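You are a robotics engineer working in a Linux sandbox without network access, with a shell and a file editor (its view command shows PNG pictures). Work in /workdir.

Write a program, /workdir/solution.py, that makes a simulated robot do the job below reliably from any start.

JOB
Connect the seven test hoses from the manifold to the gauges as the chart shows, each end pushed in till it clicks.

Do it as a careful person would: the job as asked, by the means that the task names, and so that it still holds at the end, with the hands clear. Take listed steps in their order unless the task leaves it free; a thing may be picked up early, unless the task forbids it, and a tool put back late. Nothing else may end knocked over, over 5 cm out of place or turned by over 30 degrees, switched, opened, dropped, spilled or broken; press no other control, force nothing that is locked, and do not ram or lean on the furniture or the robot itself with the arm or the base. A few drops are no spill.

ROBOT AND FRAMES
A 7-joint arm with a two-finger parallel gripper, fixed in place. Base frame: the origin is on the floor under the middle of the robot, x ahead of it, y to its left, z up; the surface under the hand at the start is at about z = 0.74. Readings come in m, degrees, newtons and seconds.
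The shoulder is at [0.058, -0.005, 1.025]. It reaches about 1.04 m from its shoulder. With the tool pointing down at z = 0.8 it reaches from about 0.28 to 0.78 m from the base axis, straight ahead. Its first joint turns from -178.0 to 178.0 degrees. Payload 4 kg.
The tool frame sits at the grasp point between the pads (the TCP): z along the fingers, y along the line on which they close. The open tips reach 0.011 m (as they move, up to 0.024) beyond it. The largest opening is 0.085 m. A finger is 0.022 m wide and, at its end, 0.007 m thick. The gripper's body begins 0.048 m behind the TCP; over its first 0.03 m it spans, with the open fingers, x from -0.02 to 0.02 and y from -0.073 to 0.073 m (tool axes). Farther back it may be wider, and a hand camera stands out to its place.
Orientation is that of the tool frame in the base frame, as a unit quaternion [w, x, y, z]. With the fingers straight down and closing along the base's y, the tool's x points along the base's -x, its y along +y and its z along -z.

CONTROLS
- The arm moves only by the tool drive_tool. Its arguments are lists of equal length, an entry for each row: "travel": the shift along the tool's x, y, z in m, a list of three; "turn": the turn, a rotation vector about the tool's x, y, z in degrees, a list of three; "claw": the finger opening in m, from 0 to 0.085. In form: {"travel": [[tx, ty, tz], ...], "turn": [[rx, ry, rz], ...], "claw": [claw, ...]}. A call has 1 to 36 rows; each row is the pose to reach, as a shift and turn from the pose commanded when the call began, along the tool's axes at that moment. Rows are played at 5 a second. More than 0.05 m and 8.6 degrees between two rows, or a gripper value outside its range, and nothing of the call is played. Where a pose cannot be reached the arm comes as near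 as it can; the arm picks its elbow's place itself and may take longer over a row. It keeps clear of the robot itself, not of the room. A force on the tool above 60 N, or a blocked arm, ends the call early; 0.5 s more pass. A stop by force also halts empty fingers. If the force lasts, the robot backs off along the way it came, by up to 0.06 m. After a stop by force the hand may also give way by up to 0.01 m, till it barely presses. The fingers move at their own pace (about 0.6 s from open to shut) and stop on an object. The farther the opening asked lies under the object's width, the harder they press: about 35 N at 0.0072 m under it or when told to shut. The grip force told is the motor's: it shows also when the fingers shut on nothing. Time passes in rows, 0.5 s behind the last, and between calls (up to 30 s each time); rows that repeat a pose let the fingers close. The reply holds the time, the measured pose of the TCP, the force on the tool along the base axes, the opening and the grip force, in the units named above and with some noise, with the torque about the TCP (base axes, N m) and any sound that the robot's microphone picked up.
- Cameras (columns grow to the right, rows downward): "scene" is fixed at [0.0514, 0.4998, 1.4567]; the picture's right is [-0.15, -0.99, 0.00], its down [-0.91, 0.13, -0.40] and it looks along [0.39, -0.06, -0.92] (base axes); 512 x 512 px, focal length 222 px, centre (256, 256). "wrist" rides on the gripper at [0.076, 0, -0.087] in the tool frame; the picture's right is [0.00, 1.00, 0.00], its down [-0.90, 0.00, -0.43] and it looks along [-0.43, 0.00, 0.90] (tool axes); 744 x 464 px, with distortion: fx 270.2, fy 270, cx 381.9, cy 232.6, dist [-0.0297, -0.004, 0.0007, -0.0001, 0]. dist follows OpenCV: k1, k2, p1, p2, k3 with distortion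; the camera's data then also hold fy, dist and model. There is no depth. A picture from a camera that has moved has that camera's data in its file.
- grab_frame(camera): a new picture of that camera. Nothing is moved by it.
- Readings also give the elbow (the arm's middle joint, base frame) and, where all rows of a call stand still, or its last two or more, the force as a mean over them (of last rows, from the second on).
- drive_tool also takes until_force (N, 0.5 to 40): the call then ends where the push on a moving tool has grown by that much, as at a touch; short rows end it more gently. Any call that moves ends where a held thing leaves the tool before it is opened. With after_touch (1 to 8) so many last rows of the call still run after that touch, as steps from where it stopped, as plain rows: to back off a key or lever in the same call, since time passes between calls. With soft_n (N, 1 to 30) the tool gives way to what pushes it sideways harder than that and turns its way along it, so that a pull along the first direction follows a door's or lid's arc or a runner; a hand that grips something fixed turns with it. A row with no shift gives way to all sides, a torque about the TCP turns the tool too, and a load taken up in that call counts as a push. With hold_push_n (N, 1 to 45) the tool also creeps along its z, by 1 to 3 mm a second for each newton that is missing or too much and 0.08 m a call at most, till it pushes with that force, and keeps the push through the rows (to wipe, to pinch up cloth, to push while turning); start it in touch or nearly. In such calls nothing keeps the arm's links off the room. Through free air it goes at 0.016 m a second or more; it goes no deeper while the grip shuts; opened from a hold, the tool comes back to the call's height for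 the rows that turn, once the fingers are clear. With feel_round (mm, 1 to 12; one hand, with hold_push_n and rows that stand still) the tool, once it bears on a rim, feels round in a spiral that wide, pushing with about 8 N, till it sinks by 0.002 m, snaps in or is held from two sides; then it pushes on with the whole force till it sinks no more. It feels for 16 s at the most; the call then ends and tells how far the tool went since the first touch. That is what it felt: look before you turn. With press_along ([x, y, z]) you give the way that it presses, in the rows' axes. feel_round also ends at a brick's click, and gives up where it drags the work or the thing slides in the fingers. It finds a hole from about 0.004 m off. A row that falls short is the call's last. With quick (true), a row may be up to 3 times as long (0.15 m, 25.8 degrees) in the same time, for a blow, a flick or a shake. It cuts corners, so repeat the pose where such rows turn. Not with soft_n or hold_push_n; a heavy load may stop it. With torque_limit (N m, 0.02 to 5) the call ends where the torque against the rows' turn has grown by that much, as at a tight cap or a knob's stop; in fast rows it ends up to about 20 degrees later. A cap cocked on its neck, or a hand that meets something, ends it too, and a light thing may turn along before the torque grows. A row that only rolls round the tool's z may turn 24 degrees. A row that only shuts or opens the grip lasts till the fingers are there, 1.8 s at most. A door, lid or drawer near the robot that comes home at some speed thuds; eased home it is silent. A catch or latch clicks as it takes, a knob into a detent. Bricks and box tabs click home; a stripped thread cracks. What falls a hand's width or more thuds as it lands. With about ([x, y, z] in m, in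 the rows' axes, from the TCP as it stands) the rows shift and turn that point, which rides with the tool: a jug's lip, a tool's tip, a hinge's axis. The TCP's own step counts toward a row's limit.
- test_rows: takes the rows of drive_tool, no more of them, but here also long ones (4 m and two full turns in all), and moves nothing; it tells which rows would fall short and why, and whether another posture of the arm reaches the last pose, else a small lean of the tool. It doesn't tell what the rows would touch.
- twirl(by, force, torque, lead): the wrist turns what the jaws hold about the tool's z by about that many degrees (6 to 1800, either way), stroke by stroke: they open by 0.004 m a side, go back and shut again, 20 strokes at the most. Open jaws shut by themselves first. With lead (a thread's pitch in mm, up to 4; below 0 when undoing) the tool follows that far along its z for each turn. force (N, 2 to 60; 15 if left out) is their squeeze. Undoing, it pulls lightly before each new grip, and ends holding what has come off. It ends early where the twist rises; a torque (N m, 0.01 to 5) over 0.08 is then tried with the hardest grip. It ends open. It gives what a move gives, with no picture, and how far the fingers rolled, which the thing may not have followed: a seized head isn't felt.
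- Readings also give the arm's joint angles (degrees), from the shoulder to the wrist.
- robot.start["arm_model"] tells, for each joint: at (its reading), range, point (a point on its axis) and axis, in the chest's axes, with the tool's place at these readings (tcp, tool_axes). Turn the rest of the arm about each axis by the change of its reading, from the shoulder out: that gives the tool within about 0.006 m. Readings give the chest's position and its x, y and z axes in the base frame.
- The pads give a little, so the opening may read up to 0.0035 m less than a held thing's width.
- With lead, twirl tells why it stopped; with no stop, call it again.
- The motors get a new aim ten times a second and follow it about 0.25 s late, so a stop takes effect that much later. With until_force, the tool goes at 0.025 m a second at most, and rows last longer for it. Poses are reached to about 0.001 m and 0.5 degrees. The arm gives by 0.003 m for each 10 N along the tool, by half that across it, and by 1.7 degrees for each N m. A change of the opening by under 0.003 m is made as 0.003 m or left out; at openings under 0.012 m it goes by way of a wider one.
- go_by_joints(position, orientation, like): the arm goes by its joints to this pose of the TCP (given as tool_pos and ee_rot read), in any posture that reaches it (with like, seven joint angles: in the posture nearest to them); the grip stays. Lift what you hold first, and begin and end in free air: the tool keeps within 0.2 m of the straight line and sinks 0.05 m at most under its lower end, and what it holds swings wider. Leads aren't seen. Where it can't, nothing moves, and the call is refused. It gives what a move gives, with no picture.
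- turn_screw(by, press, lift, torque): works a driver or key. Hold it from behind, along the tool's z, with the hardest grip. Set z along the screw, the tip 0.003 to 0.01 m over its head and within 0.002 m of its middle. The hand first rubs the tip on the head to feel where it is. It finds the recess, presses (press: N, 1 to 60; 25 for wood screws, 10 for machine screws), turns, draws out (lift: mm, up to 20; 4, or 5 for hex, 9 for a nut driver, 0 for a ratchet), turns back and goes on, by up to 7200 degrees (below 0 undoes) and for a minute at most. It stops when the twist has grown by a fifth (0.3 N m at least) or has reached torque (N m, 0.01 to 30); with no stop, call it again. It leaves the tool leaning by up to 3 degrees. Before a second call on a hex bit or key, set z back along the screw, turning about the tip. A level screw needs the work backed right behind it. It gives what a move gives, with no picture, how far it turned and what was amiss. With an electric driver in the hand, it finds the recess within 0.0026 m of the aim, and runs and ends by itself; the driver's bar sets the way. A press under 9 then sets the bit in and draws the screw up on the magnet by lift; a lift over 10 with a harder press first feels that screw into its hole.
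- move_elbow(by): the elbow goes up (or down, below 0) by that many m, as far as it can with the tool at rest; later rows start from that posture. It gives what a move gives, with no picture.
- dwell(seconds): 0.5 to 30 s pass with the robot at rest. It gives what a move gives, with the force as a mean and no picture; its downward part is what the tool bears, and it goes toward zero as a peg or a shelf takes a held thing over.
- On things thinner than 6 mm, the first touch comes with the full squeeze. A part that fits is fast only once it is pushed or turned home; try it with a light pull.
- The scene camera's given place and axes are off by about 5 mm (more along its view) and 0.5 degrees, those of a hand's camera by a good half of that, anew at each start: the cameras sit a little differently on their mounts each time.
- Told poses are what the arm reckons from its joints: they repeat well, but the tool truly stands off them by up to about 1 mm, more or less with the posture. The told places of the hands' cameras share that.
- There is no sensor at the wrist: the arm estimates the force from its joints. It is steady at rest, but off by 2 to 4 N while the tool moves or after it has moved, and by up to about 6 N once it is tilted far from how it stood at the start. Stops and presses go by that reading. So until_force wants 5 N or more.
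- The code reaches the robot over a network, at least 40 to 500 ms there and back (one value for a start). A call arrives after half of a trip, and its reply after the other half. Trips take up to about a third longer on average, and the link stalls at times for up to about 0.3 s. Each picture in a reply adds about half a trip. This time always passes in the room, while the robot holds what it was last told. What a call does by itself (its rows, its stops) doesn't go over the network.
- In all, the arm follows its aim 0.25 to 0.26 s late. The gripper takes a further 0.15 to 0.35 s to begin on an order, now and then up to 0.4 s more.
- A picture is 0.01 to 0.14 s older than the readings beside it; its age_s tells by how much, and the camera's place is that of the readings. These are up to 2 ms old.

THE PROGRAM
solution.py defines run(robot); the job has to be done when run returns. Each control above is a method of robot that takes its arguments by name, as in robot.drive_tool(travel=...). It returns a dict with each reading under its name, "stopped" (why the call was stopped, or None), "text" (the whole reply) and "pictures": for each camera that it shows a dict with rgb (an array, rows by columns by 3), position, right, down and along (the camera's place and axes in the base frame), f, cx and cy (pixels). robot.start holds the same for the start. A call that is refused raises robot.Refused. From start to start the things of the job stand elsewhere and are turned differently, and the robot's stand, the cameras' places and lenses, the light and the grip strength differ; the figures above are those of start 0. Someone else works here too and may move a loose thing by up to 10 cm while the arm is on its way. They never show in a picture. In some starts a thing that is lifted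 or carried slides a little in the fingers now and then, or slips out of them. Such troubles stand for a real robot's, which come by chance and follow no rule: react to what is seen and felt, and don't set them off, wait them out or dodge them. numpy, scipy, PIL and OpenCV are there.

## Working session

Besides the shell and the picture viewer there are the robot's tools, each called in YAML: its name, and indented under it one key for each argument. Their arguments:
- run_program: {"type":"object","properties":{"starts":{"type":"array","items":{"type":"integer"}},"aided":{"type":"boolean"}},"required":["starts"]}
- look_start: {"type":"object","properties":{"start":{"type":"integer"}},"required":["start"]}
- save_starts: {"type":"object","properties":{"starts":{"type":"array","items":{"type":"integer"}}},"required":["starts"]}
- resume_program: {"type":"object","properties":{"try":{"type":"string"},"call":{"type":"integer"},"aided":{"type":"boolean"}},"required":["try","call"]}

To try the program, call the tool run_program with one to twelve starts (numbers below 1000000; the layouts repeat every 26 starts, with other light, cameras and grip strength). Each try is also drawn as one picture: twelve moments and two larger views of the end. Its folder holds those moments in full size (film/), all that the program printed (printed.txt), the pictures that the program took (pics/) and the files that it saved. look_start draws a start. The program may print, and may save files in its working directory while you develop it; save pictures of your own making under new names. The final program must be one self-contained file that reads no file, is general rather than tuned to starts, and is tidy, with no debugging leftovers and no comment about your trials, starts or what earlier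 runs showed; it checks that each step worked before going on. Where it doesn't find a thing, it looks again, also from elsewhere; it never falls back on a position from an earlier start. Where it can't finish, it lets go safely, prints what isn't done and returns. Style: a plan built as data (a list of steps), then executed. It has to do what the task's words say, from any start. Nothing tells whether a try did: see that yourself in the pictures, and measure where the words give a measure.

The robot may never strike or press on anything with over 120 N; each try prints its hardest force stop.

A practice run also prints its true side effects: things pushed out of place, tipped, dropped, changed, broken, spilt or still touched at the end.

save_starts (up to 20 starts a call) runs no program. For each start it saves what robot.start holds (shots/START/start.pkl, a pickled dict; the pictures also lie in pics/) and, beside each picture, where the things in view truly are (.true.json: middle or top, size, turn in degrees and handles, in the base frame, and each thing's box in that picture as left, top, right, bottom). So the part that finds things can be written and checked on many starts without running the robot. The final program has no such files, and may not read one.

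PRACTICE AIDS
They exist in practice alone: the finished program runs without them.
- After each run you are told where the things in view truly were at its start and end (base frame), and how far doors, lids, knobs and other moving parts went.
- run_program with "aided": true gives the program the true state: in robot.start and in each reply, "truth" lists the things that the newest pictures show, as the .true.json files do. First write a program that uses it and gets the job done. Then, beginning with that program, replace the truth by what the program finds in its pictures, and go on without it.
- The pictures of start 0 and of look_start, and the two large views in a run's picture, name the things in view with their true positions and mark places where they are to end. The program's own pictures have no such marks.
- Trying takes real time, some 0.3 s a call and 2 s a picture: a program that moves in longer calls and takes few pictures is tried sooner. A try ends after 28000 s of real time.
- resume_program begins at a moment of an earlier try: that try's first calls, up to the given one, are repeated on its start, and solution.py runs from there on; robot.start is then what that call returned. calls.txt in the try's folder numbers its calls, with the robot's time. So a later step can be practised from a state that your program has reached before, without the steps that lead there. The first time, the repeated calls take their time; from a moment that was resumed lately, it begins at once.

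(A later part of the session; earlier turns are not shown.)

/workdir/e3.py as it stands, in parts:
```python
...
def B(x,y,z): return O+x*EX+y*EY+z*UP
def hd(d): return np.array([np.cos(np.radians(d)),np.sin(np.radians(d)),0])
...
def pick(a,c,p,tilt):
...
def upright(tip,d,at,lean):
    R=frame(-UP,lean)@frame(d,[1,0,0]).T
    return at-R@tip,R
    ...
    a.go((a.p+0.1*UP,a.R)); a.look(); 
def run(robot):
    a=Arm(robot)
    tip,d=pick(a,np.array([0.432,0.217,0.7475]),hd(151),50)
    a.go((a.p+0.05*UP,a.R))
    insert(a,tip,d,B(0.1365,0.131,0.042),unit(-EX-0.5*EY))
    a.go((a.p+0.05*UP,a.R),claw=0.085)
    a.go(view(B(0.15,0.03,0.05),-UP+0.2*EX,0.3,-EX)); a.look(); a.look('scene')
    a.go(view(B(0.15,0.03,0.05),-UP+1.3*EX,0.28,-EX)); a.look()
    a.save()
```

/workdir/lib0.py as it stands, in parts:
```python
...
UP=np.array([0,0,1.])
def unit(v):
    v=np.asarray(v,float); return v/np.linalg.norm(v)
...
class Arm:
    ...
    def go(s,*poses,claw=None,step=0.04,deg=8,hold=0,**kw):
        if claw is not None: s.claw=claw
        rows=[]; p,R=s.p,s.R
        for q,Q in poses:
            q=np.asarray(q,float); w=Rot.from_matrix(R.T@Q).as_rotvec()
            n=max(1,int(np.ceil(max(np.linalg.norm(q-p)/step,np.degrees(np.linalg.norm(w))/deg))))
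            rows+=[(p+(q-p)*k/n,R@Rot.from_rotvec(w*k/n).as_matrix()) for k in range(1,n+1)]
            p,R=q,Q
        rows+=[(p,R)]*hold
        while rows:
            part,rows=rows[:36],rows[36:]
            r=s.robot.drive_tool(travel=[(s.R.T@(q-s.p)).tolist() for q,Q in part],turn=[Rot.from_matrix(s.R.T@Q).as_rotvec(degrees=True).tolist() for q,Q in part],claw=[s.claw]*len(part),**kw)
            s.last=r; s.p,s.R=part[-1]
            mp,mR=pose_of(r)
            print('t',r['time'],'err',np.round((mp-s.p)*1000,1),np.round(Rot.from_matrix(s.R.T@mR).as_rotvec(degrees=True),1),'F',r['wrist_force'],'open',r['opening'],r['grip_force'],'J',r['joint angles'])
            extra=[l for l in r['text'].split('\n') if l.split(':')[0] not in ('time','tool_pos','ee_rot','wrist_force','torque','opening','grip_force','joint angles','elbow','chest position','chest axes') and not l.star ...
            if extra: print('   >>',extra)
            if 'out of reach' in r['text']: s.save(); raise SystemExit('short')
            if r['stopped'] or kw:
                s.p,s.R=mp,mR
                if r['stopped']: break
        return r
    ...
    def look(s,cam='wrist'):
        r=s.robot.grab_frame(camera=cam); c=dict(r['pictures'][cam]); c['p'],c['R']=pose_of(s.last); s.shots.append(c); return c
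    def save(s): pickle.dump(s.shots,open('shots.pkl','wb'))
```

View /workdir/v/a.png

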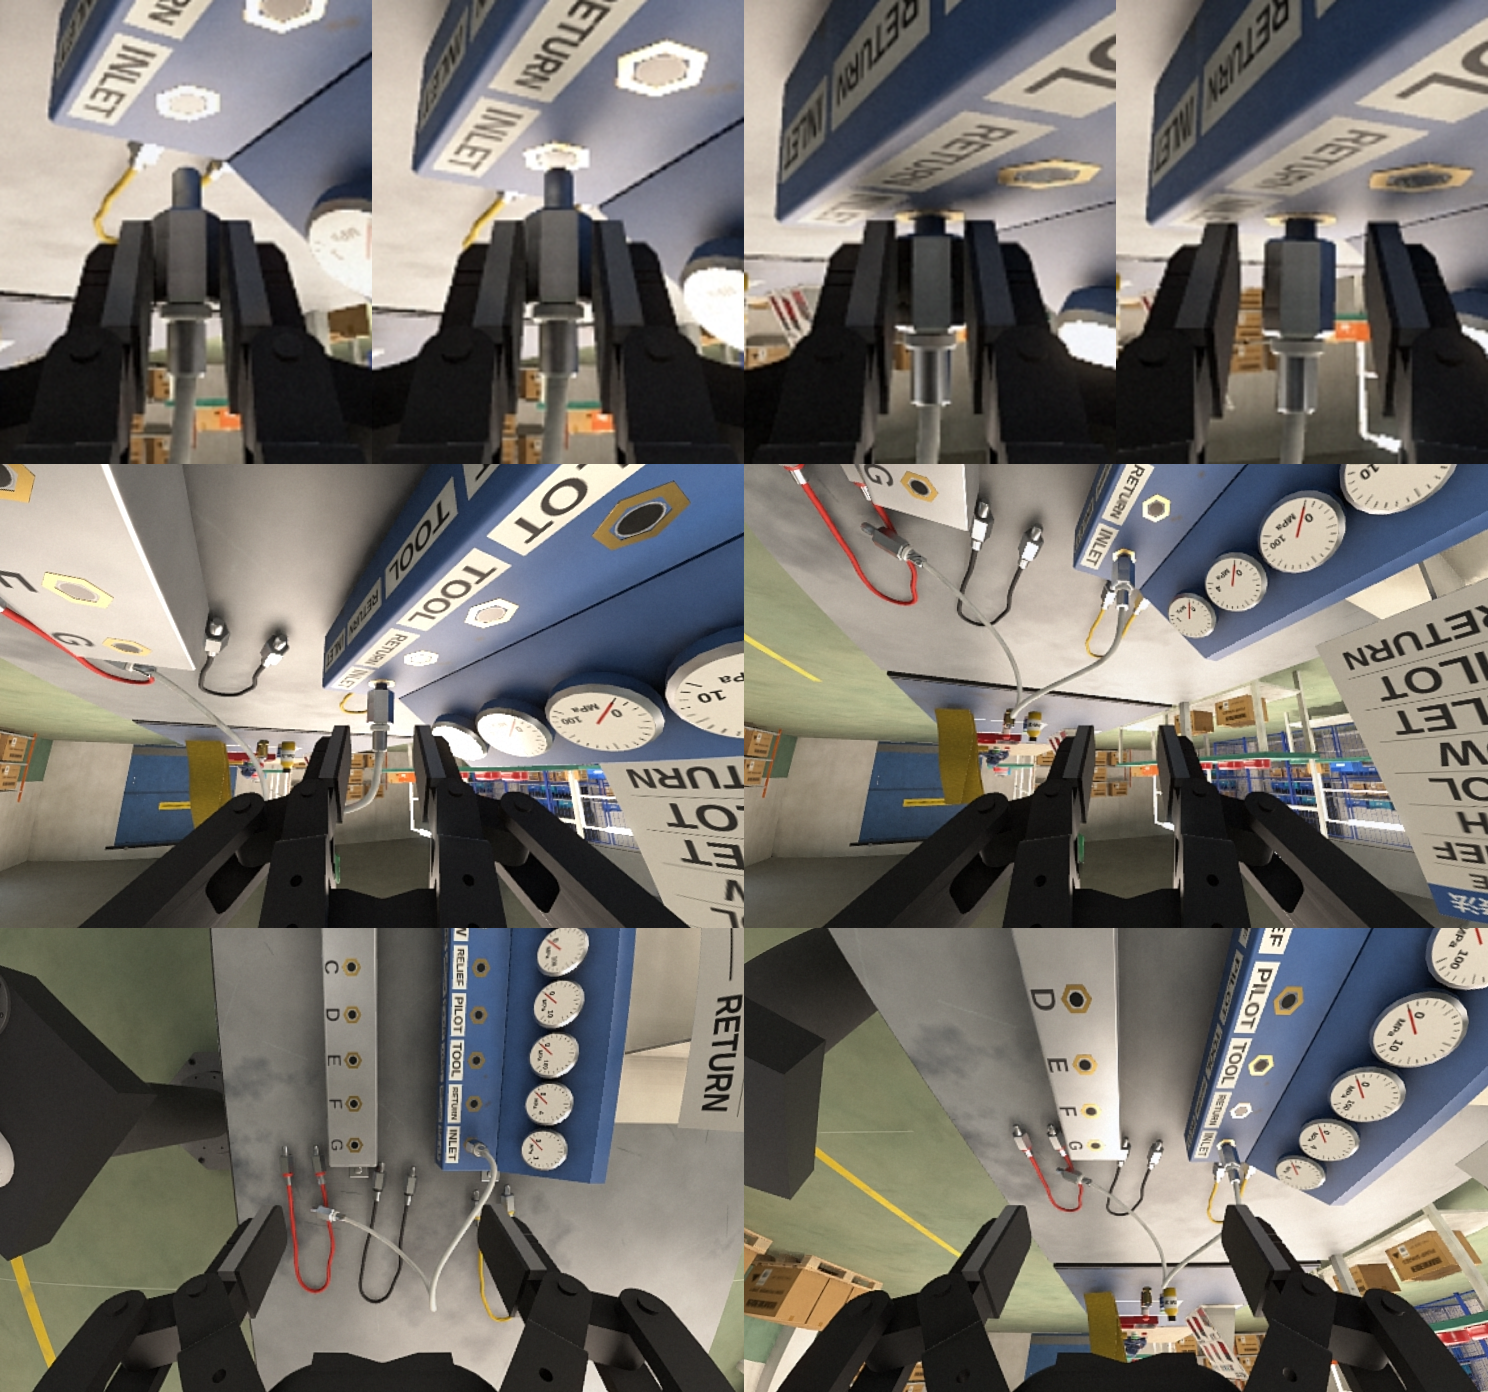

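```bash
cd /workdir; cat runs/008_start0/calls.txt | head -14 | tr '\n' ';'; python3 - <<'EOF'
s=open('/workdir/e3.py').read()
s=s[:s.index('def run')]+'''def run(robot):
    a=Arm(robot); a.claw=0
    p0=a.p.copy()
    for k in range(1,25):
        a.go((p0-0.001*k*UP,a.R),hold=2)
        if k in (6,12,16,20,24): a.look()
        if a.last['wrist_force'][2]>32: break
    a.look()
    a.go((p0-0.014*UP,a.R),hold=2)
    a.go((p0-0.011*UP,a.R),hold=2)
    a.go((p0-0.009*UP,a.R),hold=2); a.look()
    a.save()
'''
open('/workdir/e4.py','w').write(s)
EOF
cat lib0.py e4.py > solution.py
```

```text
1 3.7 s go_by_joints;2 5.5 s drive_tool;3 6.7 s drive_tool;4 8.3 s drive_tool;5 8.6 s grab_frame;6 10.0 s drive_tool;7 11.2 s drive_tool;8 14.4 s drive_tool;9 15.6 s drive_tool;10 16.0 s grab_frame;11 17.1 s drive_tool;12 17.4 s grab_frame;13 25.3 s drive_tool;14 25.6 s grab_frame;
```

resume_program:
  try: "008_start0"
  call: 11

```text
start 0: the program ran to its end; ended at 59 s after 34 calls; force stops 0; side effects: th white hose a is still touched; picture: runs/009_start0/film.png
truly, at the start (base frame, m): red test hose middle [0.469, 0.242, 0.743]; red hose plug middle [0.378, 0.301, 0.747], turned 126.0 degrees; red hose plug middle [0.406, 0.33, 0.747], turned 141.0 degrees; blue test hose middle [0.013, 0.634, 0.743]; blue hose plug middle [0.079, 0.549, 0.747], turned 139.0 degrees; blue hose plug middle [0.106, 0.58, 0.747], turned 147.0 degrees; yellow test hose middle [0.691, 0.388, 0.743]; yellow hose plug middle [0.593, 0.433, 0.747], turned 148.0 degrees; yellow hose plug middle [0.616, 0.466, 0.747], turned 145.0 degrees; green test hose middle [0.14, 0.784, 0.744]; green hose plug middle [0.229, 0.724, 0.748], turned -22.0 degrees; green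 hose plug middle [0.248, 0.761, 0.747], turned 175.0 degrees; white test hose middle [0.533, 0.184, 0.745]; white hose plug middle [0.432, 0.217, 0.747], turned 90.0 degrees; white hose plug middle [0.448, 0.25, 0.748], turned -27.0 degrees; orange test hose middle [0.155, 0.73, 0.745]
truly, at the end (base frame, m): red test hose middle [0.471, 0.243, 0.743]; red hose plug middle [0.379, 0.3, 0.747], turned 105.0 degrees; blue test hose middle [0.013, 0.634, 0.743]; blue hose plug middle [0.079, 0.549, 0.747], turned 139.0 degrees; blue hose plug middle [0.106, 0.58, 0.747], turned 147.0 degrees; yellow test hose middle [0.691, 0.388, 0.743]; yellow hose plug middle [0.593, 0.433, 0.747], turned 148.0 degrees; green test hose middle [0.14, 0.784, 0.744]; green hose plug middle [0.229, 0.724, 0.748], turned -22.0 degrees; green hose plug middle [0.248, 0.761, 0.747], turned 175.0 degrees; white test hose middle [0.537, 0.377, 0.839]; white hose plug middle [0.515, 0.477, 0.801], turned -21.0 degrees; white hose plug middle [0.458, 0.293, 0.756], turned -110.0 degrees; orange test hose middle [0.155, 0.73, 0.745]; orange hose plug middle [0.165, 0.623, 0.747], turned 22.0 degrees; orange hose plug middle [0.205, 0.633, 0.748], turned 104.0 degrees
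en 0.0173 35.0 J [82.0, 60.7, 33.7, 72.5, 15.2, 47.4, 86.4]
   >> ['mean force: [-2.97, -2.24, 8.58]']
t 37.8 err [ 0.  -0.1  4.6] [ 0.1 -0.3 -0. ] F [-4.8, -2.9, 10.3] open 0.0173 35.3 J [81.9, 60.8, 33.7, 72.4, 15.2, 47.5, 86.5]
   >> ['mean force: [-4.79, -2.86, 10.51]']
t 39.2 err [ 0.  -0.1  5.6] [ 0.1 -0.3 -0. ] F [-5.3, -3.2, 11.9] open 0.0173 34.9 J [81.9, 60.8, 33.7, 72.4, 15.2, 47.5, 86.4]
   >> ['mean force: [-5.27, -3.26, 11.94]']
t 40.6 err [ 0.1 -0.1  6.5] [ 0.2 -0.4  0.1] F [-5.5, -3.5, 13.6] open 0.0173 34.8 J [82.0, 60.8, 33.7, 72.4, 15.2, 47.5, 86.3]
   >> ['mean force: [-5.56, -3.58, 13.33]']
t 42.5 err [ 0.1 -0.1  7.4] [ 0.1 -0.5  0.1] F [-4.7, -3.7, 14.6] open 0.0173 34.5 J [82.1, 60.9, 33.8, 72.4, 15.3, 47.4, 86.1]
   >> ['mean force: [-4.76, -3.7, 14.49]']
t 43.9 err [ 0.8 -0.3  8. ] [ 0.1 -0.5  0.1] F [-6.6, -4.3, 16.5] open 0.0173 34.9 J [82.0, 61.0, 33.8, 72.3, 15.3, 47.4, 86.1]
   >> ['mean force: [-6.54, -4.14, 16.41]']
t 45.3 err [ 0.9 -0.3  8.9] [ 0.1 -0.6  0.2] F [-6.0, -4.4, 18.1] open 0.0173 34.9 J [82.1, 61.0, 33.9, 72.4, 15.4, 47.4, 86.0]
   >> ['mean force: [-6.15, -4.46, 17.85]']
t 46.7 err [ 1.1 -0.2  9.8] [ 0.1 -0.6  0.2] F [-6.5, -4.6, 19.2] open 0.0173 35.5 J [82.1, 61.1, 34.0, 72.3, 15.4, 47.4, 85.9]
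   >> ['mean force: [-6.43, -4.74, 19.23]']
t 48.6 err [ 1.3 -0.1 10.6] [ 0.2 -0.8  0.2] F [-6.7, -4.9, 20.7] open 0.0173 35.8 J [82.2, 61.2, 34.0, 72.3, 15.4, 47.4, 85.8]
   >> ['mean force: [-6.8, -5.0, 20.45]']
t 50.0 err [ 1.3 -0.3 11.4] [ 0.1 -0.7  0.2] F [-6.5, -4.8, 20.4] open 0.0173 35.3 J [82.1, 61.2, 34.0, 72.3, 15.4, 47.4, 85.8]
   >> ['mean force: [-6.55, -4.92, 20.49]']
t 51.4 err [ 1.4 -0.4 12.2] [-0.  -0.8  0.3] F [-6.8, -4.4, 21.8] open 0.0173 34.8 J [82.2, 61.1, 34.1, 72.5, 15.5, 47.1, 85.7]
   >> ['mean force: [-6.69, -4.43, 21.93]']
t 52.8 err [ 1.6 -0.4 13. ] [-0.  -1.   0.3] F [-7.2, -4.7, 23.5] open 0.0173 34.7 J [82.3, 61.2, 34.1, 72.5, 15.5, 47.0, 85.6]
   >> ['mean force: [-7.15, -4.76, 23.25]']
t 55.1 err [ 1.6 -0.5  3.2] [-0.2 -0.4  0.1] F [-3.2, -1.4, 9.2] open 0.0173 35.1 J [81.9, 60.8, 33.6, 72.7, 15.6, 46.9, 86.0]
   >> ['mean force: [-2.99, -1.31, 9.58]']
t 56.5 err [ 1.5 -0.4  0.3] [-0.  -0.2  0. ] F [-2.8, -1.4, 5.1] open 0.0173 34.8 J [81.7, 60.8, 33.4, 72.4, 15.5, 47.3, 86.3]
   >> ['mean force: [-2.68, -1.22, 5.21]']
t 58.1 err [ 1.1 -0.5 -1.4] [-0.  -0.  -0.1] F [-1.8, 0.2, -0.1] open 0.0173 34.7 J [81.6, 60.6, 33.3, 72.5, 15.5, 47.3, 86.5]
   >> ['mean force: [-1.46, 0.35, 1.0]']
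```

```bash
cd /workdir; grep -A1 "^t " runs/009_start0/printed.txt | sed 's/open.*//' | tr -d '\n' | sed 's/t \([0-9]\)/\nt \1/g' | cut -c1-140 | head -14; python3 -c "
import pickle, numpy as np, cv2
S=pickle.load(open('runs/009_start0/shots.pkl','rb'))
W=[s['rgb'][...,::-1] for s in S if 'dist' in s]
z=lambda w: cv2.resize(w[210:330,342:422],None,fx=4,fy=4,interpolation=cv2.INTER_CUBIC)
cv2.imwrite('v/a.png',np.hstack([z(W[i]) for i in (0,1,2,4,6)]))
"
```

```text
t 18.6 err [ 0.2 -0.4 -0.5] [ 0.1 -0.  -0.1] F [-1.2, -2.3, 1.4]    >> ['mean force: [-1.5, -2.09, 1.28]']
t 19.9 err [ 0.2 -0.3 -0.7] [ 0.1 -0.  -0.1] F [-1.7, -1.0, 1.8]    >> ['mean force: [-1.59, -0.9, 1.73]']
t 21.4 err [ 0.  -0.2 -0.9] [ 0.1 -0.  -0.1] F [-1.9, -2.4, 0.4]    >> ['mean force: [-1.93, -2.32, 0.42]']
t 22.8 err [ 0.  -0.5 -0.9] [ 0.1 -0.  -0.1] F [-1.7, -1.8, 0.6]    >> ['mean force: [-1.6, -1.43, 0.36]']
t 24.2 err [-0.2 -0.5 -0.5] [ 0.1 -0.  -0.1] F [-2.1, -2.3, 2.0]    >> ['mean force: [-2.16, -2.35, 1.99]']
t 25.6 err [-0.3 -0.5  0.2] [ 0.1 -0.  -0. ] F [-1.5, -2.0, 2.8]    >> ['mean force: [-1.67, -2.17, 2.59]']
t 27.5 err [-0.2 -0.4  0.5] [0. 0. 0.] F [-1.7, -2.6, 4.8]    >> ['mean force: [-1.81, -2.66, 4.64]']
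t 28.9 err [-0.2 -0.4  1.2] [-0.  -0.1  0. ] F [-2.0, -2.4, 5.3]    >> ['mean force: [-2.48, -2.49, 5.36]']
t 30.3 err [ 0.1 -0.2  1.8] [ 0.1 -0.  -0. ] F [-2.5, -3.1, 6.5]    >> ['mean force: [-2.64, -2.93, 6.51]']
t 31.7 err [ 0.1 -0.2  2.3] [ 0.1 -0.1 -0. ] F [-3.0, -3.3, 8.2]    >> ['mean force: [-2.99, -3.19, 8.24]']
t 33.1 err [-0.1 -0.2  3.2] [ 0.1 -0.1 -0. ] F [-3.3, -3.1, 8.7]    >> ['mean force: [-3.13, -3.27, 8.69]']
t 34.5 err [ 0.  -0.1  2.7] [ 0.1 -0.1 -0. ] F [-3.6, -2.3, 8.0]    >> ['mean force: [-3.75, -2.34, 7.97]']
t 36.4 err [-0.1 -0.2  3.6] [-0.  -0.3  0. ] F [-2.9, -2.1, 8.7]    >> ['mean force: [-2.97, -2.24, 8.58]']
```

View /workdir/v/a.png

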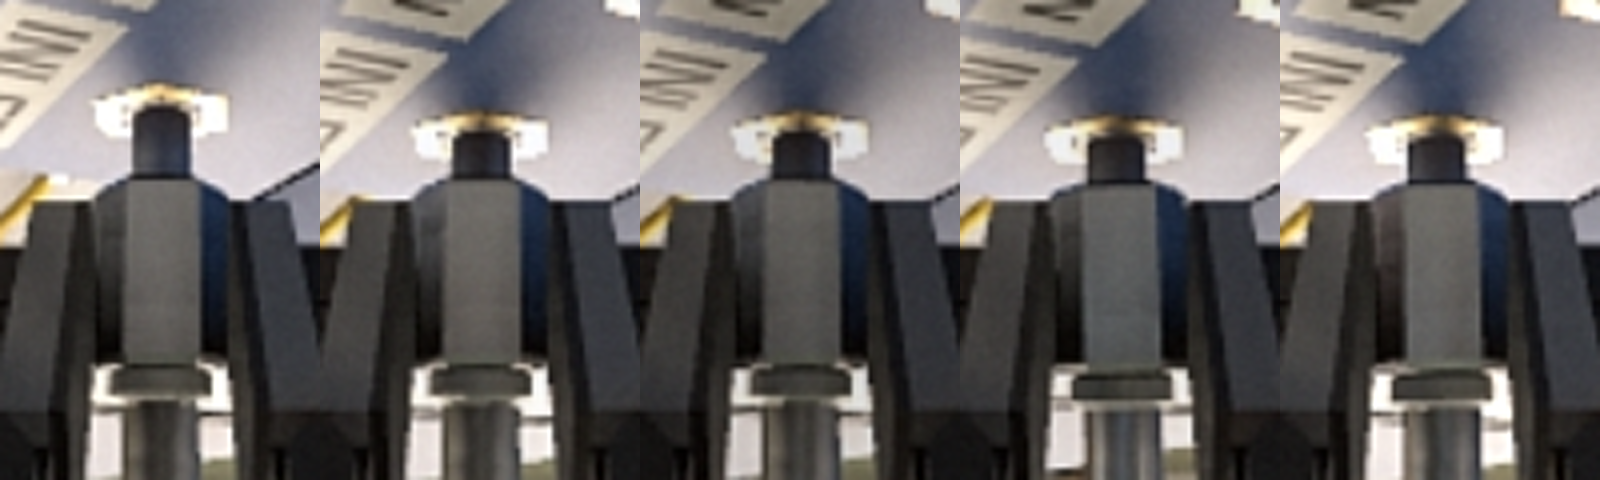

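```bash
cd /workdir; python3 - <<'EOF'
s=open('/workdir/e3.py').read()
s=s[:s.index('def run')]+'''def run(robot):
    a=Arm(robot); a.claw=0
    p0=a.p.copy()
    for k in range(18,44,2):
        a.go((p0-0.001*k*UP,a.R),hold=2,step=0.003)
        if k in (26,32,38): a.look()
        if a.last['wrist_force'][2]>45: break
    a.look()
    a.go((p0-0.016*UP,a.R),hold=2); a.look()
    a.go((p0-0.009*UP,a.R),hold=2); a.look()
    a.save()
'''
open('/workdir/e4.py','w').write(s)
s=open('/workdir/lib0.py').read()
s=s.replace("'opening','grip_force',","'opening','grip_force','mean force',").replace("'J',r['joint angles'])","'J',np.round(r['joint angles']).astype(int))")
open('/workdir/lib0.py','w').write(s)
EOF
cat lib0.py e4.py > solution.py
```

```text
(no output)
```

resume_program:
  try: "008_start0"
  call: 11

```text
start 0: the program ran to its end; ended at 42 s after 21 calls; force stops 0; side effects: th white hose a is still touched; picture: runs/010_start0/film.png
truly, at the start (base frame, m): red test hose middle [0.469, 0.242, 0.743]; red hose plug middle [0.378, 0.301, 0.747], turned 126.0 degrees; red hose plug middle [0.406, 0.33, 0.747], turned 141.0 degrees; blue test hose middle [0.013, 0.634, 0.743]; blue hose plug middle [0.079, 0.549, 0.747], turned 139.0 degrees; blue hose plug middle [0.106, 0.58, 0.747], turned 147.0 degrees; yellow test hose middle [0.691, 0.388, 0.743]; yellow hose plug middle [0.593, 0.433, 0.747], turned 148.0 degrees; yellow hose plug middle [0.616, 0.466, 0.747], turned 145.0 degrees; green test hose middle [0.14, 0.784, 0.744]; green hose plug middle [0.229, 0.724, 0.748], turned -22.0 degrees; green hose plug middle [0.248, 0.761, 0.747], turned 175.0 degrees; white test hose middle [0.533, 0.184, 0.745]; white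 hose plug middle [0.432, 0.217, 0.747], turned 90.0 degrees; white hose plug middle [0.448, 0.25, 0.748], turned -27.0 degrees; orange test hose middle [0.155, 0.73, 0.745]
truly, at the end (base frame, m): red test hose middle [0.471, 0.243, 0.743]; red hose plug middle [0.379, 0.3, 0.747], turned 105.0 degrees; blue test hose middle [0.013, 0.634, 0.743]; blue hose plug middle [0.079, 0.549, 0.747], turned 139.0 degrees; blue hose plug middle [0.106, 0.58, 0.747], turned 147.0 degrees; yellow test hose middle [0.691, 0.388, 0.743]; yellow hose plug middle [0.593, 0.433, 0.747], turned 148.0 degrees; green test hose middle [0.14, 0.784, 0.744]; green hose plug middle [0.229, 0.724, 0.748], turned -22.0 degrees; green hose plug middle [0.248, 0.761, 0.747], turned 175.0 degrees; white test hose middle [0.533, 0.377, 0.843]; white hose plug middle [0.513, 0.477, 0.81], turned -21.0 degrees; white hose plug middle [0.458, 0.293, 0.756], turned -110.0 degrees; orange test hose middle [0.155, 0.73, 0.745]; orange hose plug middle [0.165, 0.623, 0.747], turned 22.0 degrees; orange hose plug middle [0.205, 0.633, 0.748], turned 104.0 degrees
t 19.8 err [ 0.2 -0.4  8.3] [ 0.1 -0.5  0.1] F [-4.9, -3.5, 15.0] open 0.0173 34.7 J [82 61 34 72 15 47 86]
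t 21.1 err [ 0.6 -0.3  9.9] [ 0.1 -0.6  0.2] F [-4.8, -4.9, 17.9] open 0.0173 34.9 J [82 61 34 72 15 47 86]
t 22.6 err [ 0.7 -0.1 11.3] [ 0.1 -0.9  0.3] F [-4.8, -5.6, 20.7] open 0.0173 34.7 J [82 61 34 72 16 47 86]
t 24.0 err [ 1.  0. 13.] [ 0.1 -1.   0.3] F [-5.0, -6.0, 22.1] open 0.0173 34.9 J [82 61 34 72 16 47 86]
t 25.4 err [ 1.4  0.3 14.7] [ 0.  -1.1  0.3] F [-5.7, -6.5, 24.9] open 0.0173 34.6 J [82 61 34 72 16 47 85]
t 27.3 err [ 1.5  0.1 16.3] [-0.1 -1.2  0.3] F [-4.6, -6.1, 25.7] open 0.0173 35.1 J [82 61 34 73 16 47 85]
t 28.7 err [ 1.9 -0.4 13.7] [-0.1 -1.1  0.2] F [-2.6, -5.8, 22.9] open 0.0173 35.0 J [82 62 34 73 16 47 85]
t 30.1 err [ 1.9 -0.6 12.6] [ 0.  -1.   0.2] F [-3.0, -7.0, 19.0] open 0.0173 34.8 J [82 62 34 72 16 46 85]
t 32.0 err [ 1.9 -0.6 14.6] [-0.1 -1.   0.2] F [-3.9, -7.8, 22.0] open 0.0173 34.6 J [82 62 34 72 16 46 85]
t 33.4 err [ 1.9 -0.5 16.6] [ 0.1 -1.   0.3] F [-4.8, -8.5, 25.2] open 0.0173 34.5 J [82 62 34 72 16 46 85]
t 34.8 err [ 1.9 -0.5 18.6] [ 0.2 -1.1  0.3] F [-5.5, -9.1, 27.9] open 0.0173 35.0 J [82 62 34 72 16 47 85]
t 36.6 err [ 1.9 -0.5 20.5] [ 0.2 -1.1  0.3] F [-6.5, -9.8, 31.1] open 0.0173 34.3 J [82 62 34 72 16 47 85]
t 38.1 err [ 1.8 -0.5 22.5] [ 0.  -1.3  0.3] F [-5.8, -10.3, 33.6] open 0.0173 34.8 J [82 62 34 72 16 47 85]
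t 39.9 err [ 1.5 -0.8 -2.7] [-0.  -0.1  0. ] F [4.1, 0.5, -1.7] open 0.0173 34.9 J [82 61 33 73 16 46 86]
t 41.8 err [-0.2 -0.1 -0.8] [ 0.1 -0.  -0.1] F [-0.9, -2.9, 1.4] open 0.0173 34.7 J [82 61 34 72 15 47 87]
```

```bash
cd /workdir; python3 - <<'EOF'
s=open('/workdir/e3.py').read()
s=s[:s.index('def run')]+'''def tr(a):
    r=a.robot.grab_frame(camera='wrist'); c=dict(r['pictures']['wrist']); a.shots.append(c)
    for t in r.get('truth',[]):
        if t['name']=='white hose plug' and t['centre'][2]>0.78: print('   ',t['centre'],t['yaw'],t['tilt'],t['foot_top_z'])
def run(robot):
    a=Arm(robot); a.claw=0
    p0=a.p.copy(); tr(a)
    F0=np.array([-1.6,-1.6,1.0]); off=np.zeros(3)
    for k in [4,6,8,10,12,14,16,18,20,20,22,22,24,24,26]:
        a.go((p0+off-0.001*k*UP,a.R),hold=2,step=0.003)
        F=np.array(a.last['mean force'])-F0; off[:2]+=F[:2]*0.0004; print('   ',k,(off*1000).round(1),F.round(1))
        if k in (10,18,26): tr(a)
    a.save()
'''
open('/workdir/e4.py','w').write(s)
EOF
cat lib0.py e4.py > solution.py
```

```text
(no output)
```

resume_program:
  try: "008_start0"
  call: 11
  aided: true

```text
start 0: the program ran to its end; ended at 40 s after 19 calls; force stops 0; side effects: th white hose a is still touched; picture: runs/011_start0/film.png
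truly, at the start (base frame, m): red test hose middle [0.469, 0.242, 0.743]; red hose plug middle [0.378, 0.301, 0.747], turned 126.0 degrees; red hose plug middle [0.406, 0.33, 0.747], turned 141.0 degrees; blue test hose middle [0.013, 0.634, 0.743]; blue hose plug middle [0.079, 0.549, 0.747], turned 139.0 degrees; blue hose plug middle [0.106, 0.58, 0.747], turned 147.0 degrees; yellow test hose middle [0.691, 0.388, 0.743]; yellow hose plug middle [0.593, 0.433, 0.747], turned 148.0 degrees; yellow hose plug middle [0.616, 0.466, 0.747], turned 145.0 degrees; green test hose middle [0.14, 0.784, 0.744]; green hose plug middle [0.229, 0.724, 0.748], turned -22.0 degrees; green hose plug middle [0.248, 0.761, 0.747], turned 175.0 degrees; white test hose middle [0.533, 0.184, 0.745]; white hose plug middle [0.432, 0.217, 0.747], turned 90.0 degrees; white hose plug middle [0.448, 0.25, 0.748], turned -27.0 degrees; orange test hose middle [0.155, 0.73, 0.745]
truly, at the end (base frame, m): red test hose middle [0.471, 0.243, 0.743]; red hose plug middle [0.379, 0.3, 0.747], turned 105.0 degrees; red hose plug middle [0.407, 0.33, 0.747], turned 151.0 degrees; blue test hose middle [0.013, 0.634, 0.743]; blue hose plug middle [0.079, 0.549, 0.747], turned 139.0 degrees; blue hose plug middle [0.106, 0.58, 0.747], turned 147.0 degrees; yellow test hose middle [0.691, 0.388, 0.743]; yellow hose plug middle [0.593, 0.433, 0.747], turned 148.0 degrees; green test hose middle [0.14, 0.784, 0.744]; green hose plug middle [0.229, 0.724, 0.748], turned -22.0 degrees; green hose plug middle [0.248, 0.761, 0.747], turned 175.0 degrees; white test hose middle [0.533, 0.377, 0.84]; white hose plug middle [0.513, 0.477, 0.799], turned -20.0 degrees; white hose plug middle [0.458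, 0.293, 0.756], turned -110.0 degrees; orange test hose middle [0.155, 0.73, 0.745]; orange hose plug middle [0.165, 0.623, 0.747], turned 22.0 degrees
    [0.514, 0.477, 0.81] -20.0 4 [0.785, 0.836]
t 19.2 err [ 0.  -0.2 -1.1] [ 0.1 -0.  -0.1] F [-2.3, -0.6, 0.4] open 0.0173 35.2 J [82 60 34 72 15 48 87]
    4 [-0.3  0.4  0. ] [-0.8  1.  -0.5]
t 20.6 err [ 0.  -0.7 -0.1] [ 0.1 -0.  -0.1] F [-2.1, -2.1, 4.3] open 0.0173 34.2 J [82 60 34 72 15 48 87]
    6 [-0.6  0.3  0. ] [-0.6 -0.3  2.9]
t 22.1 err [ 0.4 -0.6  1.2] [ 0.1 -0.1 -0. ] F [-1.8, -2.0, 6.1] open 0.0173 34.9 J [82 60 34 72 15 48 87]
    8 [-0.7  0.1  0. ] [-0.3 -0.4  5. ]
t 23.5 err [ 0.5 -0.5  2.6] [ 0.1 -0.3  0.1] F [-1.3, -2.1, 7.7] open 0.0173 34.5 J [82 60 34 73 15 48 86]
    10 [-0.5 -0.1  0. ] [ 0.4 -0.5  6.6]
    [0.514, 0.477, 0.804] -20.0 4 [0.778, 0.829]
t 25.3 err [ 0.2 -0.2  2.6] [ 0.1 -0.3 -0. ] F [-2.4, -2.8, 7.0] open 0.0173 34.5 J [82 61 34 72 15 47 86]
    12 [-0.9 -0.5  0. ] [-0.9 -1.1  6.2]
t 26.8 err [0.5 0.  4.6] [-0.  -0.4  0.1] F [-1.6, -1.9, 8.8] open 0.0173 34.7 J [82 61 34 73 15 47 86]
    14 [-0.8 -0.7  0. ] [ 0.2 -0.4  7.8]
t 28.1 err [0.4 0.3 6.3] [-0.  -0.4  0.1] F [-3.4, -2.7, 11.6] open 0.0173 35.1 J [82 61 34 73 15 47 86]
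    16 [-1.5 -1.1  0. ] [-1.8 -1.1 10.7]
t 29.6 err [1.  0.8 7.4] [-0.1 -0.6  0.2] F [-3.7, -2.3, 14.4] open 0.0173 34.8 J [82 61 34 73 15 47 86]
    18 [-2.3 -1.4  0. ] [-2.1 -0.8 13.1]
    [0.514, 0.477, 0.801] -20.0 4 [0.775, 0.826]
t 31.4 err [1.7 1.  9. ] [-0.4 -0.7  0.3] F [-2.1, -1.9, 15.5] open 0.0173 34.5 J [83 61 34 73 16 46 86]
    20 [-2.5 -1.6  0. ] [-0.4 -0.4 14.6]
t 32.8 err [1.9 1.2 9. ] [-0.4 -0.7  0.3] F [-2.1, -1.9, 15.5] open 0.0173 34.8 J [83 61 34 73 16 46 86]
    20 [-2.7 -1.7  0. ] [-0.4 -0.3 14.5]
t 34.2 err [ 1.9  1.1 10.6] [-0.3 -0.9  0.3] F [-2.5, -2.7, 18.6] open 0.0173 34.8 J [83 61 34 73 16 46 85]
    22 [-3.1 -2.1  0. ] [-1.  -0.9 17.3]
t 35.6 err [ 2.3  1.5 10.6] [-0.3 -0.9  0.3] F [-2.5, -2.3, 18.5] open 0.0173 35.1 J [83 61 34 73 16 46 85]
    22 [-3.5 -2.4  0. ] [-1.  -0.8 17.4]
t 37.1 err [ 2.6  1.7 12.4] [-0.5 -0.9  0.4] F [-1.6, -2.1, 20.0] open 0.0173 34.9 J [83 61 34 74 16 46 85]
    24 [-3.5 -2.6  0. ] [-0.  -0.4 19. ]
t 38.5 err [ 2.6  1.9 12.4] [-0.5 -0.9  0.3] F [-1.8, -2.1, 20.1] open 0.0173 34.9 J [83 61 34 74 16 46 85]
    24 [-3.5 -2.7  0. ] [ 0.  -0.4 19.1]
t 39.9 err [ 2.6  2.3 13.9] [-0.4 -1.1  0.3] F [-1.4, -2.8, 22.6] open 0.0173 35.0 J [83 61 34 74 16 46 85]
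    26 [-3.4 -3.2  0. ] [ 0.3 -1.1 21.6]
    [0.513, 0.477, 0.799] -20.0 3 [0.773, 0.825]
```

```bash
cd /workdir; python3 - <<'EOF'
s=open('/workdir/e3.py').read()
s=s[:s.index('def run')]+'''def tr(a):
    r=a.robot.grab_frame(camera='wrist'); c=dict(r['pictures']['wrist']); c['p'],c['R']=a.p,a.R; a.shots.append(c)
    ts=[t for t in r.get('truth',[]) if t['name']=='white hose plug']
    t=min(ts,key=lambda t:np.linalg.norm(t['centre']-a.p)); print('   ',t['centre'],t['yaw'],t['tilt'],t['foot_top_z'],'in tool',(1000*a.R.T@(t['centre']-a.p)).round(1))
a_look=Arm.look
def run(robot):
    a=Arm(robot); Arm.look=lambda s,c='wrist':tr(s)
    tip,d=pick(a,np.array([0.432,0.217,0.7475]),hd(151),50); tr(a); print(tip,d)
    a.go((a.p+0.05*UP,a.R)); tr(a)
    port=B(0.1365,0.131,0.042); lean=unit(-EX-0.5*EY)
    a.go(upright(tip,d,port+0.07*UP,lean)); tr(a)
    a.go(upright(tip,d,port+0.003*UP,lean)); tr(a)
    a.go(upright(tip,d,port-0.013*UP,lean),step=0.003); tr(a)
    p0,R0=a.p,a.R; c=port-0.012*UP
    for ang in (2,4,6,0,-2,-4,-6,0):
        Q=Rot.from_rotvec(np.radians(ang)*R0[:,1]).as_matrix(); print('ang',ang)
        a.go((c+Q@(p0-c),Q@R0),deg=1,hold=1); tr(a)
    a.save()
'''
open('/workdir/e4.py','w').write(s)
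s=open('/workdir/lib0.py').read()
s=s.replace("'open',r['opening'],r['grip_force'],'J',np.round(r['joint angles']).astype(int))","r['opening'])")
open('/workdir/lib0.py','w').write(s)
EOF
cat lib0.py e4.py > solution.py
```

```text
(no output)
```

run_program:
  starts: [0]
  aided: true

```text
start 0: the program ran to its end; ended at 38 s after 31 calls; force stops 0; side effects: th white hose a is still touched; picture: runs/012_start0/film.png
truly, at the start (base frame, m): red test hose middle [0.469, 0.242, 0.743]; red hose plug middle [0.378, 0.301, 0.747], turned 126.0 degrees; red hose plug middle [0.406, 0.33, 0.747], turned 141.0 degrees; blue test hose middle [0.013, 0.634, 0.743]; blue hose plug middle [0.079, 0.549, 0.747], turned 139.0 degrees; blue hose plug middle [0.106, 0.58, 0.747], turned 147.0 degrees; yellow test hose middle [0.691, 0.388, 0.743]; yellow hose plug middle [0.593, 0.433, 0.747], turned 148.0 degrees; yellow hose plug middle [0.616, 0.466, 0.747], turned 145.0 degrees; green test hose middle [0.14, 0.784, 0.744]; green hose plug middle [0.229, 0.724, 0.748], turned -22.0 degrees; green hose plug middle [0.248, 0.761, 0.747], turned 175.0 degrees; white test hose middle [0.533, 0.184, 0.745]; white hose plug middle [0.432, 0.217, 0.747], turned 90.0 degrees; white hose plug middle [0.448, 0.25, 0.748], turned -27.0 degrees; orange test hose middle [0.155, 0.73, 0.745]
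truly, at the end (base frame, m): red test hose middle [0.471, 0.243, 0.743]; red hose plug middle [0.379, 0.301, 0.747], turned 119.0 degrees; red hose plug middle [0.407, 0.33, 0.747], turned 144.0 degrees; blue test hose middle [0.013, 0.634, 0.743]; blue hose plug middle [0.079, 0.549, 0.747], turned 139.0 degrees; blue hose plug middle [0.106, 0.58, 0.747], turned 147.0 degrees; yellow test hose middle [0.691, 0.388, 0.743]; yellow hose plug middle [0.593, 0.433, 0.747], turned 148.0 degrees; green test hose middle [0.14, 0.784, 0.744]; green hose plug middle [0.229, 0.724, 0.748], turned -22.0 degrees; green hose plug middle [0.248, 0.761, 0.747], turned 175.0 degrees; white test hose middle [0.541, 0.383, 0.827]; white hose plug middle [0.514, 0.477, 0.8], turned -19.0 degrees; white hose plug middle [0.463, 0.289, 0.754], turned -50.0 degrees; orange test hose middle [0.155, 0.73, 0.745]; orange hose plug middle [0.165, 0.623, 0.747], turned 22.0 degrees
k [  9.  49.  -0.  67. -29. 105. 145.] 2.7333871866364656e-16
joints 3.7 [9.3, 49.0, 0.9, 66.8, -29.7, 105.7, 145.4] [0.446, 0.2088, 0.9655] chest axes: [[1.0, 0.0, 0.0], [0.0, 1.0, 0.0], [0.0, 0.0, 1.0]]
t 5.5 err [0.4 0.1 0.8] [-0.   0.3 -0.1] F [-0.2, -1.1, 1.1] 0.0304
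t 6.7 err [ 0.2 -0.4  1.3] [-0.   0.2 -0.1] F [-2.3, 0.2, 6.3] 0.0304
t 8.3 err [ 0.2 -0.4  0.2] [-0.2  0.2 -0.2] F [0.6, 1.3, 1.9] 0.0173
    [0.432, 0.217, 0.747] -112.0 90 [0.74, 0.755] in tool [-4.1 -0.  24. ]
t 10.0 err [ 0.1 -0.5  0.7] [-0.1 -0.1  0.2] F [0.3, 0.8, 0.5] 0.0173
    [0.432, 0.217, 0.828] -100.0 90 [0.82, 0.835] in tool [-3.4 -0.  23.4]
[1.23279508e-02 3.67409342e-18 4.28668263e-02] [ 6.42787610e-01 -1.21022661e-16  7.66044443e-01]
t 11.7 err [-0.3 -0.2 -0.1] [ 0.  -0.   0.2] F [0.3, 0.5, 1.3] 0.0173
    [0.431, 0.217, 0.877] -103.0 90 [0.869, 0.885] in tool [-3.6 -0.5 24.7]
t 15.5 err [ 0.   0.4 -0.4] [-0. -0.  0.] F [-1.1, -1.9, 0.7] 0.0173
    [0.514, 0.477, 0.876] -19.0 0 [0.851, 0.901] in tool [-3.6  0.3 24.9]
t 17.2 err [0.  0.8 0.1] [-0. -0.  0.] F [-1.5, -1.2, 1.3] 0.0173
    [0.514, 0.477, 0.809] -19.0 0 [0.784, 0.834] in tool [-3.6  0.3 24.9]
t 19.7 err [-0.2  0.3  6.9] [ 0.1 -0.3  0.2] F [-4.5, -3.0, 11.0] 0.0173
    [0.513, 0.477, 0.8] -19.0 2 [0.775, 0.826] in tool [-7.4 -0.  18.9]
ang 2
t 21.7 err [-0.5  0.5  6.6] [ 0.3 -0.2  0.1] F [-4.0, -2.9, 10.6] 0.0173
    [0.514, 0.477, 0.8] -19.0 4 [0.775, 0.826] in tool [-7.3  0.3 18.9]
ang 4
t 23.6 err [-0.5  0.3  6.5] [ 0.1 -0.3  0.2] F [-6.4, -3.4, 10.7] 0.0173
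    [0.515, 0.477, 0.8] -19.0 6 [0.774, 0.826] in tool [-7.3  0.6 18.8]
ang 6
t 25.7 err [-1.   1.   6.5] [ 0.2 -0.6 -0.1] F [-5.9, -2.2, 9.6] 0.0173
    [0.515, 0.477, 0.8] -19.0 7 [0.774, 0.826] in tool [-6.4  0.6 18.1]
ang 0
t 28.6 err [0.3 0.1 6.6] [-0.1 -0.6  0.2] F [-2.8, -2.5, 10.9] 0.0173
    [0.514, 0.477, 0.8] -19.0 3 [0.775, 0.826] in tool [-8.1  0.3 19.6]
ang -2
t 30.7 err [0.6 0.2 6.5] [-0.3 -0.3  0.2] F [-4.1, -4.7, 10.8] 0.0173
    [0.513, 0.477, 0.8] -19.0 2 [0.775, 0.825] in tool [-8.2 -0.  19.6]
ang -4
t 32.8 err [ 0.5 -0.1  6.2] [-0.3 -0.5  0.2] F [-2.8, -3.1, 10.5] 0.0173
    [0.512, 0.478, 0.8] -19.0 0 [0.775, 0.825] in tool [-8.1  0.6 19.5]
ang -6
t 34.6 err [0.7 0.4 6.5] [ 0.1 -0.5  0.3] F [-2.7, -2.7, 10.1] 0.0173
    [0.512, 0.478, 0.8] -19.0 2 [0.775, 0.825] in tool [-8.8  0.6 20.2]
ang 0
t 37.5 err [0.3 0.6 5.8] [ 0.3 -0.7  0.1] F [-3.7, -1.7, 9.7] 0.0173
    [0.514, 0.477, 0.8] -19.0 4 [0.774, 0.825] in tool [-8.1  0.3 19.6]
```

```bash
cd /workdir; cat runs/012_start0/calls.txt | head -18 | tr '\n' ';'; python3 - <<'EOF'
s=open('/workdir/e4.py').read()
s=s[:s.index('def run')]+'''def run(robot):
    a=Arm(robot); a.claw=0
    p0,R0=a.p.copy(),a.R; c=p0+R0@np.array([0.0123,0,0.0429])-0.008*UP
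    F0=np.array([-1.6,-1.6,1.0]); off=np.zeros(3)
    for k in [12,16,20,22,24,26,28,30,32,34,36]:
        Q=Rot.from_rotvec(np.radians(-min(k/8,3))*R0[:,1]).as_matrix()
        a.go((c+Q@(p0-c)+off-0.001*k*UP,Q@R0),hold=2,step=0.003)
        F=np.array(a.last['mean force'])-F0; off[:2]+=F[:2]*0.0004; print('   ',k,(off*1000).round(1),F.round(1))
        if k>=24: tr(a)
    a.save()
'''
open('/workdir/e5.py','w').write(s)
EOF
cat lib0.py e5.py > solution.py
```

```text
1 3.7 s go_by_joints;2 5.5 s drive_tool;3 6.7 s drive_tool;4 8.3 s drive_tool;5 8.6 s grab_frame;6 10.0 s drive_tool;7 10.3 s grab_frame;8 11.7 s drive_tool;9 12.0 s grab_frame;10 15.5 s drive_tool;11 15.8 s grab_frame;12 17.2 s drive_tool;13 17.5 s grab_frame;14 19.7 s drive_tool;15 20.0 s grab_frame;16 21.7 s drive_tool;17 22.0 s grab_frame;18 23.6 s drive_tool;
```

resume_program:
  try: "012_start0"
  call: 12
  aided: true

```text
start 0: the program ran to its end; ended at 37 s after 18 calls; force stops 0; side effects: th white hose a is still touched; picture: runs/013_start0/film.png
truly, at the start (base frame, m): red test hose middle [0.469, 0.242, 0.743]; red hose plug middle [0.378, 0.301, 0.747], turned 126.0 degrees; red hose plug middle [0.406, 0.33, 0.747], turned 141.0 degrees; blue test hose middle [0.013, 0.634, 0.743]; blue hose plug middle [0.079, 0.549, 0.747], turned 139.0 degrees; blue hose plug middle [0.106, 0.58, 0.747], turned 147.0 degrees; yellow test hose middle [0.691, 0.388, 0.743]; yellow hose plug middle [0.593, 0.433, 0.747], turned 148.0 degrees; yellow hose plug middle [0.616, 0.466, 0.747], turned 145.0 degrees; green test hose middle [0.14, 0.784, 0.744]; green hose plug middle [0.229, 0.724, 0.748], turned -22.0 degrees; green hose plug middle [0.248, 0.761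, 0.747], turned 175.0 degrees; white test hose middle [0.533, 0.184, 0.745]; white hose plug middle [0.432, 0.217, 0.747], turned 90.0 degrees; white hose plug middle [0.448, 0.25, 0.748], turned -27.0 degrees; orange test hose middle [0.155, 0.73, 0.745]
truly, at the end (base frame, m): red test hose middle [0.471, 0.243, 0.743]; red hose plug middle [0.379, 0.301, 0.747], turned 121.0 degrees; red hose plug middle [0.407, 0.33, 0.747], turned 142.0 degrees; blue test hose middle [0.013, 0.634, 0.743]; blue hose plug middle [0.079, 0.549, 0.747], turned 139.0 degrees; blue hose plug middle [0.106, 0.58, 0.747], turned 147.0 degrees; yellow test hose middle [0.691, 0.388, 0.743]; yellow hose plug middle [0.593, 0.433, 0.747], turned 148.0 degrees; yellow hose plug middle [0.616, 0.466, 0.747], turned 145.0 degrees; green test hose middle [0.14, 0.784, 0.744]; green hose plug middle [0.229, 0.724, 0.748], turned -22.0 degrees; green hose plug middle [0.248, 0.761, 0.747], turned 175.0 degrees; white test hose middle [0.537, 0.383, 0.827]; white hose plug middle [0.512, 0.477, 0.795], turned -19.0 degrees; white hose plug middle [0.463, 0.289, 0.754], turned -50.0 degrees; orange test hose middle [0.155, 0.73, 0.745]
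t 19.4 err [ 0.1 -0.6  3.5] [-0.1 -0.2 -0.1] F [-2.4, -2.4, 7.4] 0.0173
    12 [-0.2 -0.3  0. ] [-0.6 -0.7  6.2]
t 21.0 err [ 0.2 -0.4  6.9] [-0.  -0.2  0.2] F [-1.9, -4.9, 11.0] 0.0173
    16 [-0.3 -1.5  0. ] [-0.3 -3.1 10. ]
t 22.6 err [0.5 0.7 9.8] [-0.2 -0.4  0.4] F [-4.7, -4.6, 17.9] 0.0173
    20 [-1.5 -2.8  0. ] [-3.  -3.1 16.9]
t 24.0 err [ 1.2  2.  11.1] [-0.4 -1.2  0.4] F [-0.9, -0.9, 18.0] 0.0173
    22 [-1.4 -2.6  0. ] [ 0.2  0.5 16.9]
t 25.4 err [ 1.3  1.7 13. ] [-0.3 -0.9  0.4] F [-2.3, -1.6, 20.0] 0.0173
    24 [-1.7 -2.6  0. ] [-0.6 -0.1 18.8]
    [0.512, 0.477, 0.799] -19.0 1 [0.774, 0.824] in tool [-13.4   2.   15.2]
t 27.3 err [ 2.3  1.6 10.8] [-0.2 -0.8  0.3] F [-1.4, -0.8, 15.7] 0.0173
   >> ['heard: snap']
    26 [-1.6 -2.3  0. ] [ 0.2  0.8 14.6]
    [0.512, 0.477, 0.795] -19.0 0 [0.77, 0.82] in tool [-12.2   2.1  16.8]
t 29.2 err [ 2.2  1.5 12.8] [-0.1 -0.9  0.3] F [-2.9, -2.6, 19.1] 0.0173
    28 [-2.1 -2.7  0. ] [-1.3 -1.1 18. ]
    [0.512, 0.477, 0.795] -19.0 0 [0.77, 0.82] in tool [-13.6   1.8  15.4]
t 31.1 err [ 2.6  1.8 14.7] [-0.3 -1.   0.5] F [-1.4, -1.9, 21.2] 0.0173
    30 [-2.1 -2.8  0. ] [-0.  -0.3 20.1]
    [0.512, 0.477, 0.795] -19.0 0 [0.77, 0.82] in tool [-15.2   2.3  14.1]
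t 32.9 err [ 2.6  2.  16.6] [-0.3 -1.2  0.5] F [-2.5, -2.5, 24.2] 0.0173
    32 [-2.5 -3.2  0. ] [-1. -1. 23.]
    [0.512, 0.477, 0.795] -19.0 0 [0.77, 0.82] in tool [-16.5   2.4  12.7]
t 34.8 err [ 2.9  2.6 15.9] [-0.2 -1.3  0.5] F [-1.2, -2.7, 24.9] 0.0173
    34 [-2.4 -3.6  0. ] [ 0.3 -1.  24. ]
    [0.512, 0.477, 0.795] -19.0 0 [0.77, 0.82] in tool [-18.1   3.   11.4]
t 36.7 err [ 2.8  2.9 17.8] [-0.4 -1.3  0.5] F [-0.9, -1.9, 26.7] 0.0173
    36 [-2.2 -3.8  0. ] [ 0.5 -0.5 25.7]
    [0.512, 0.477, 0.795] -19.0 0 [0.77, 0.82] in tool [-19.3   3.3   9.7]
```

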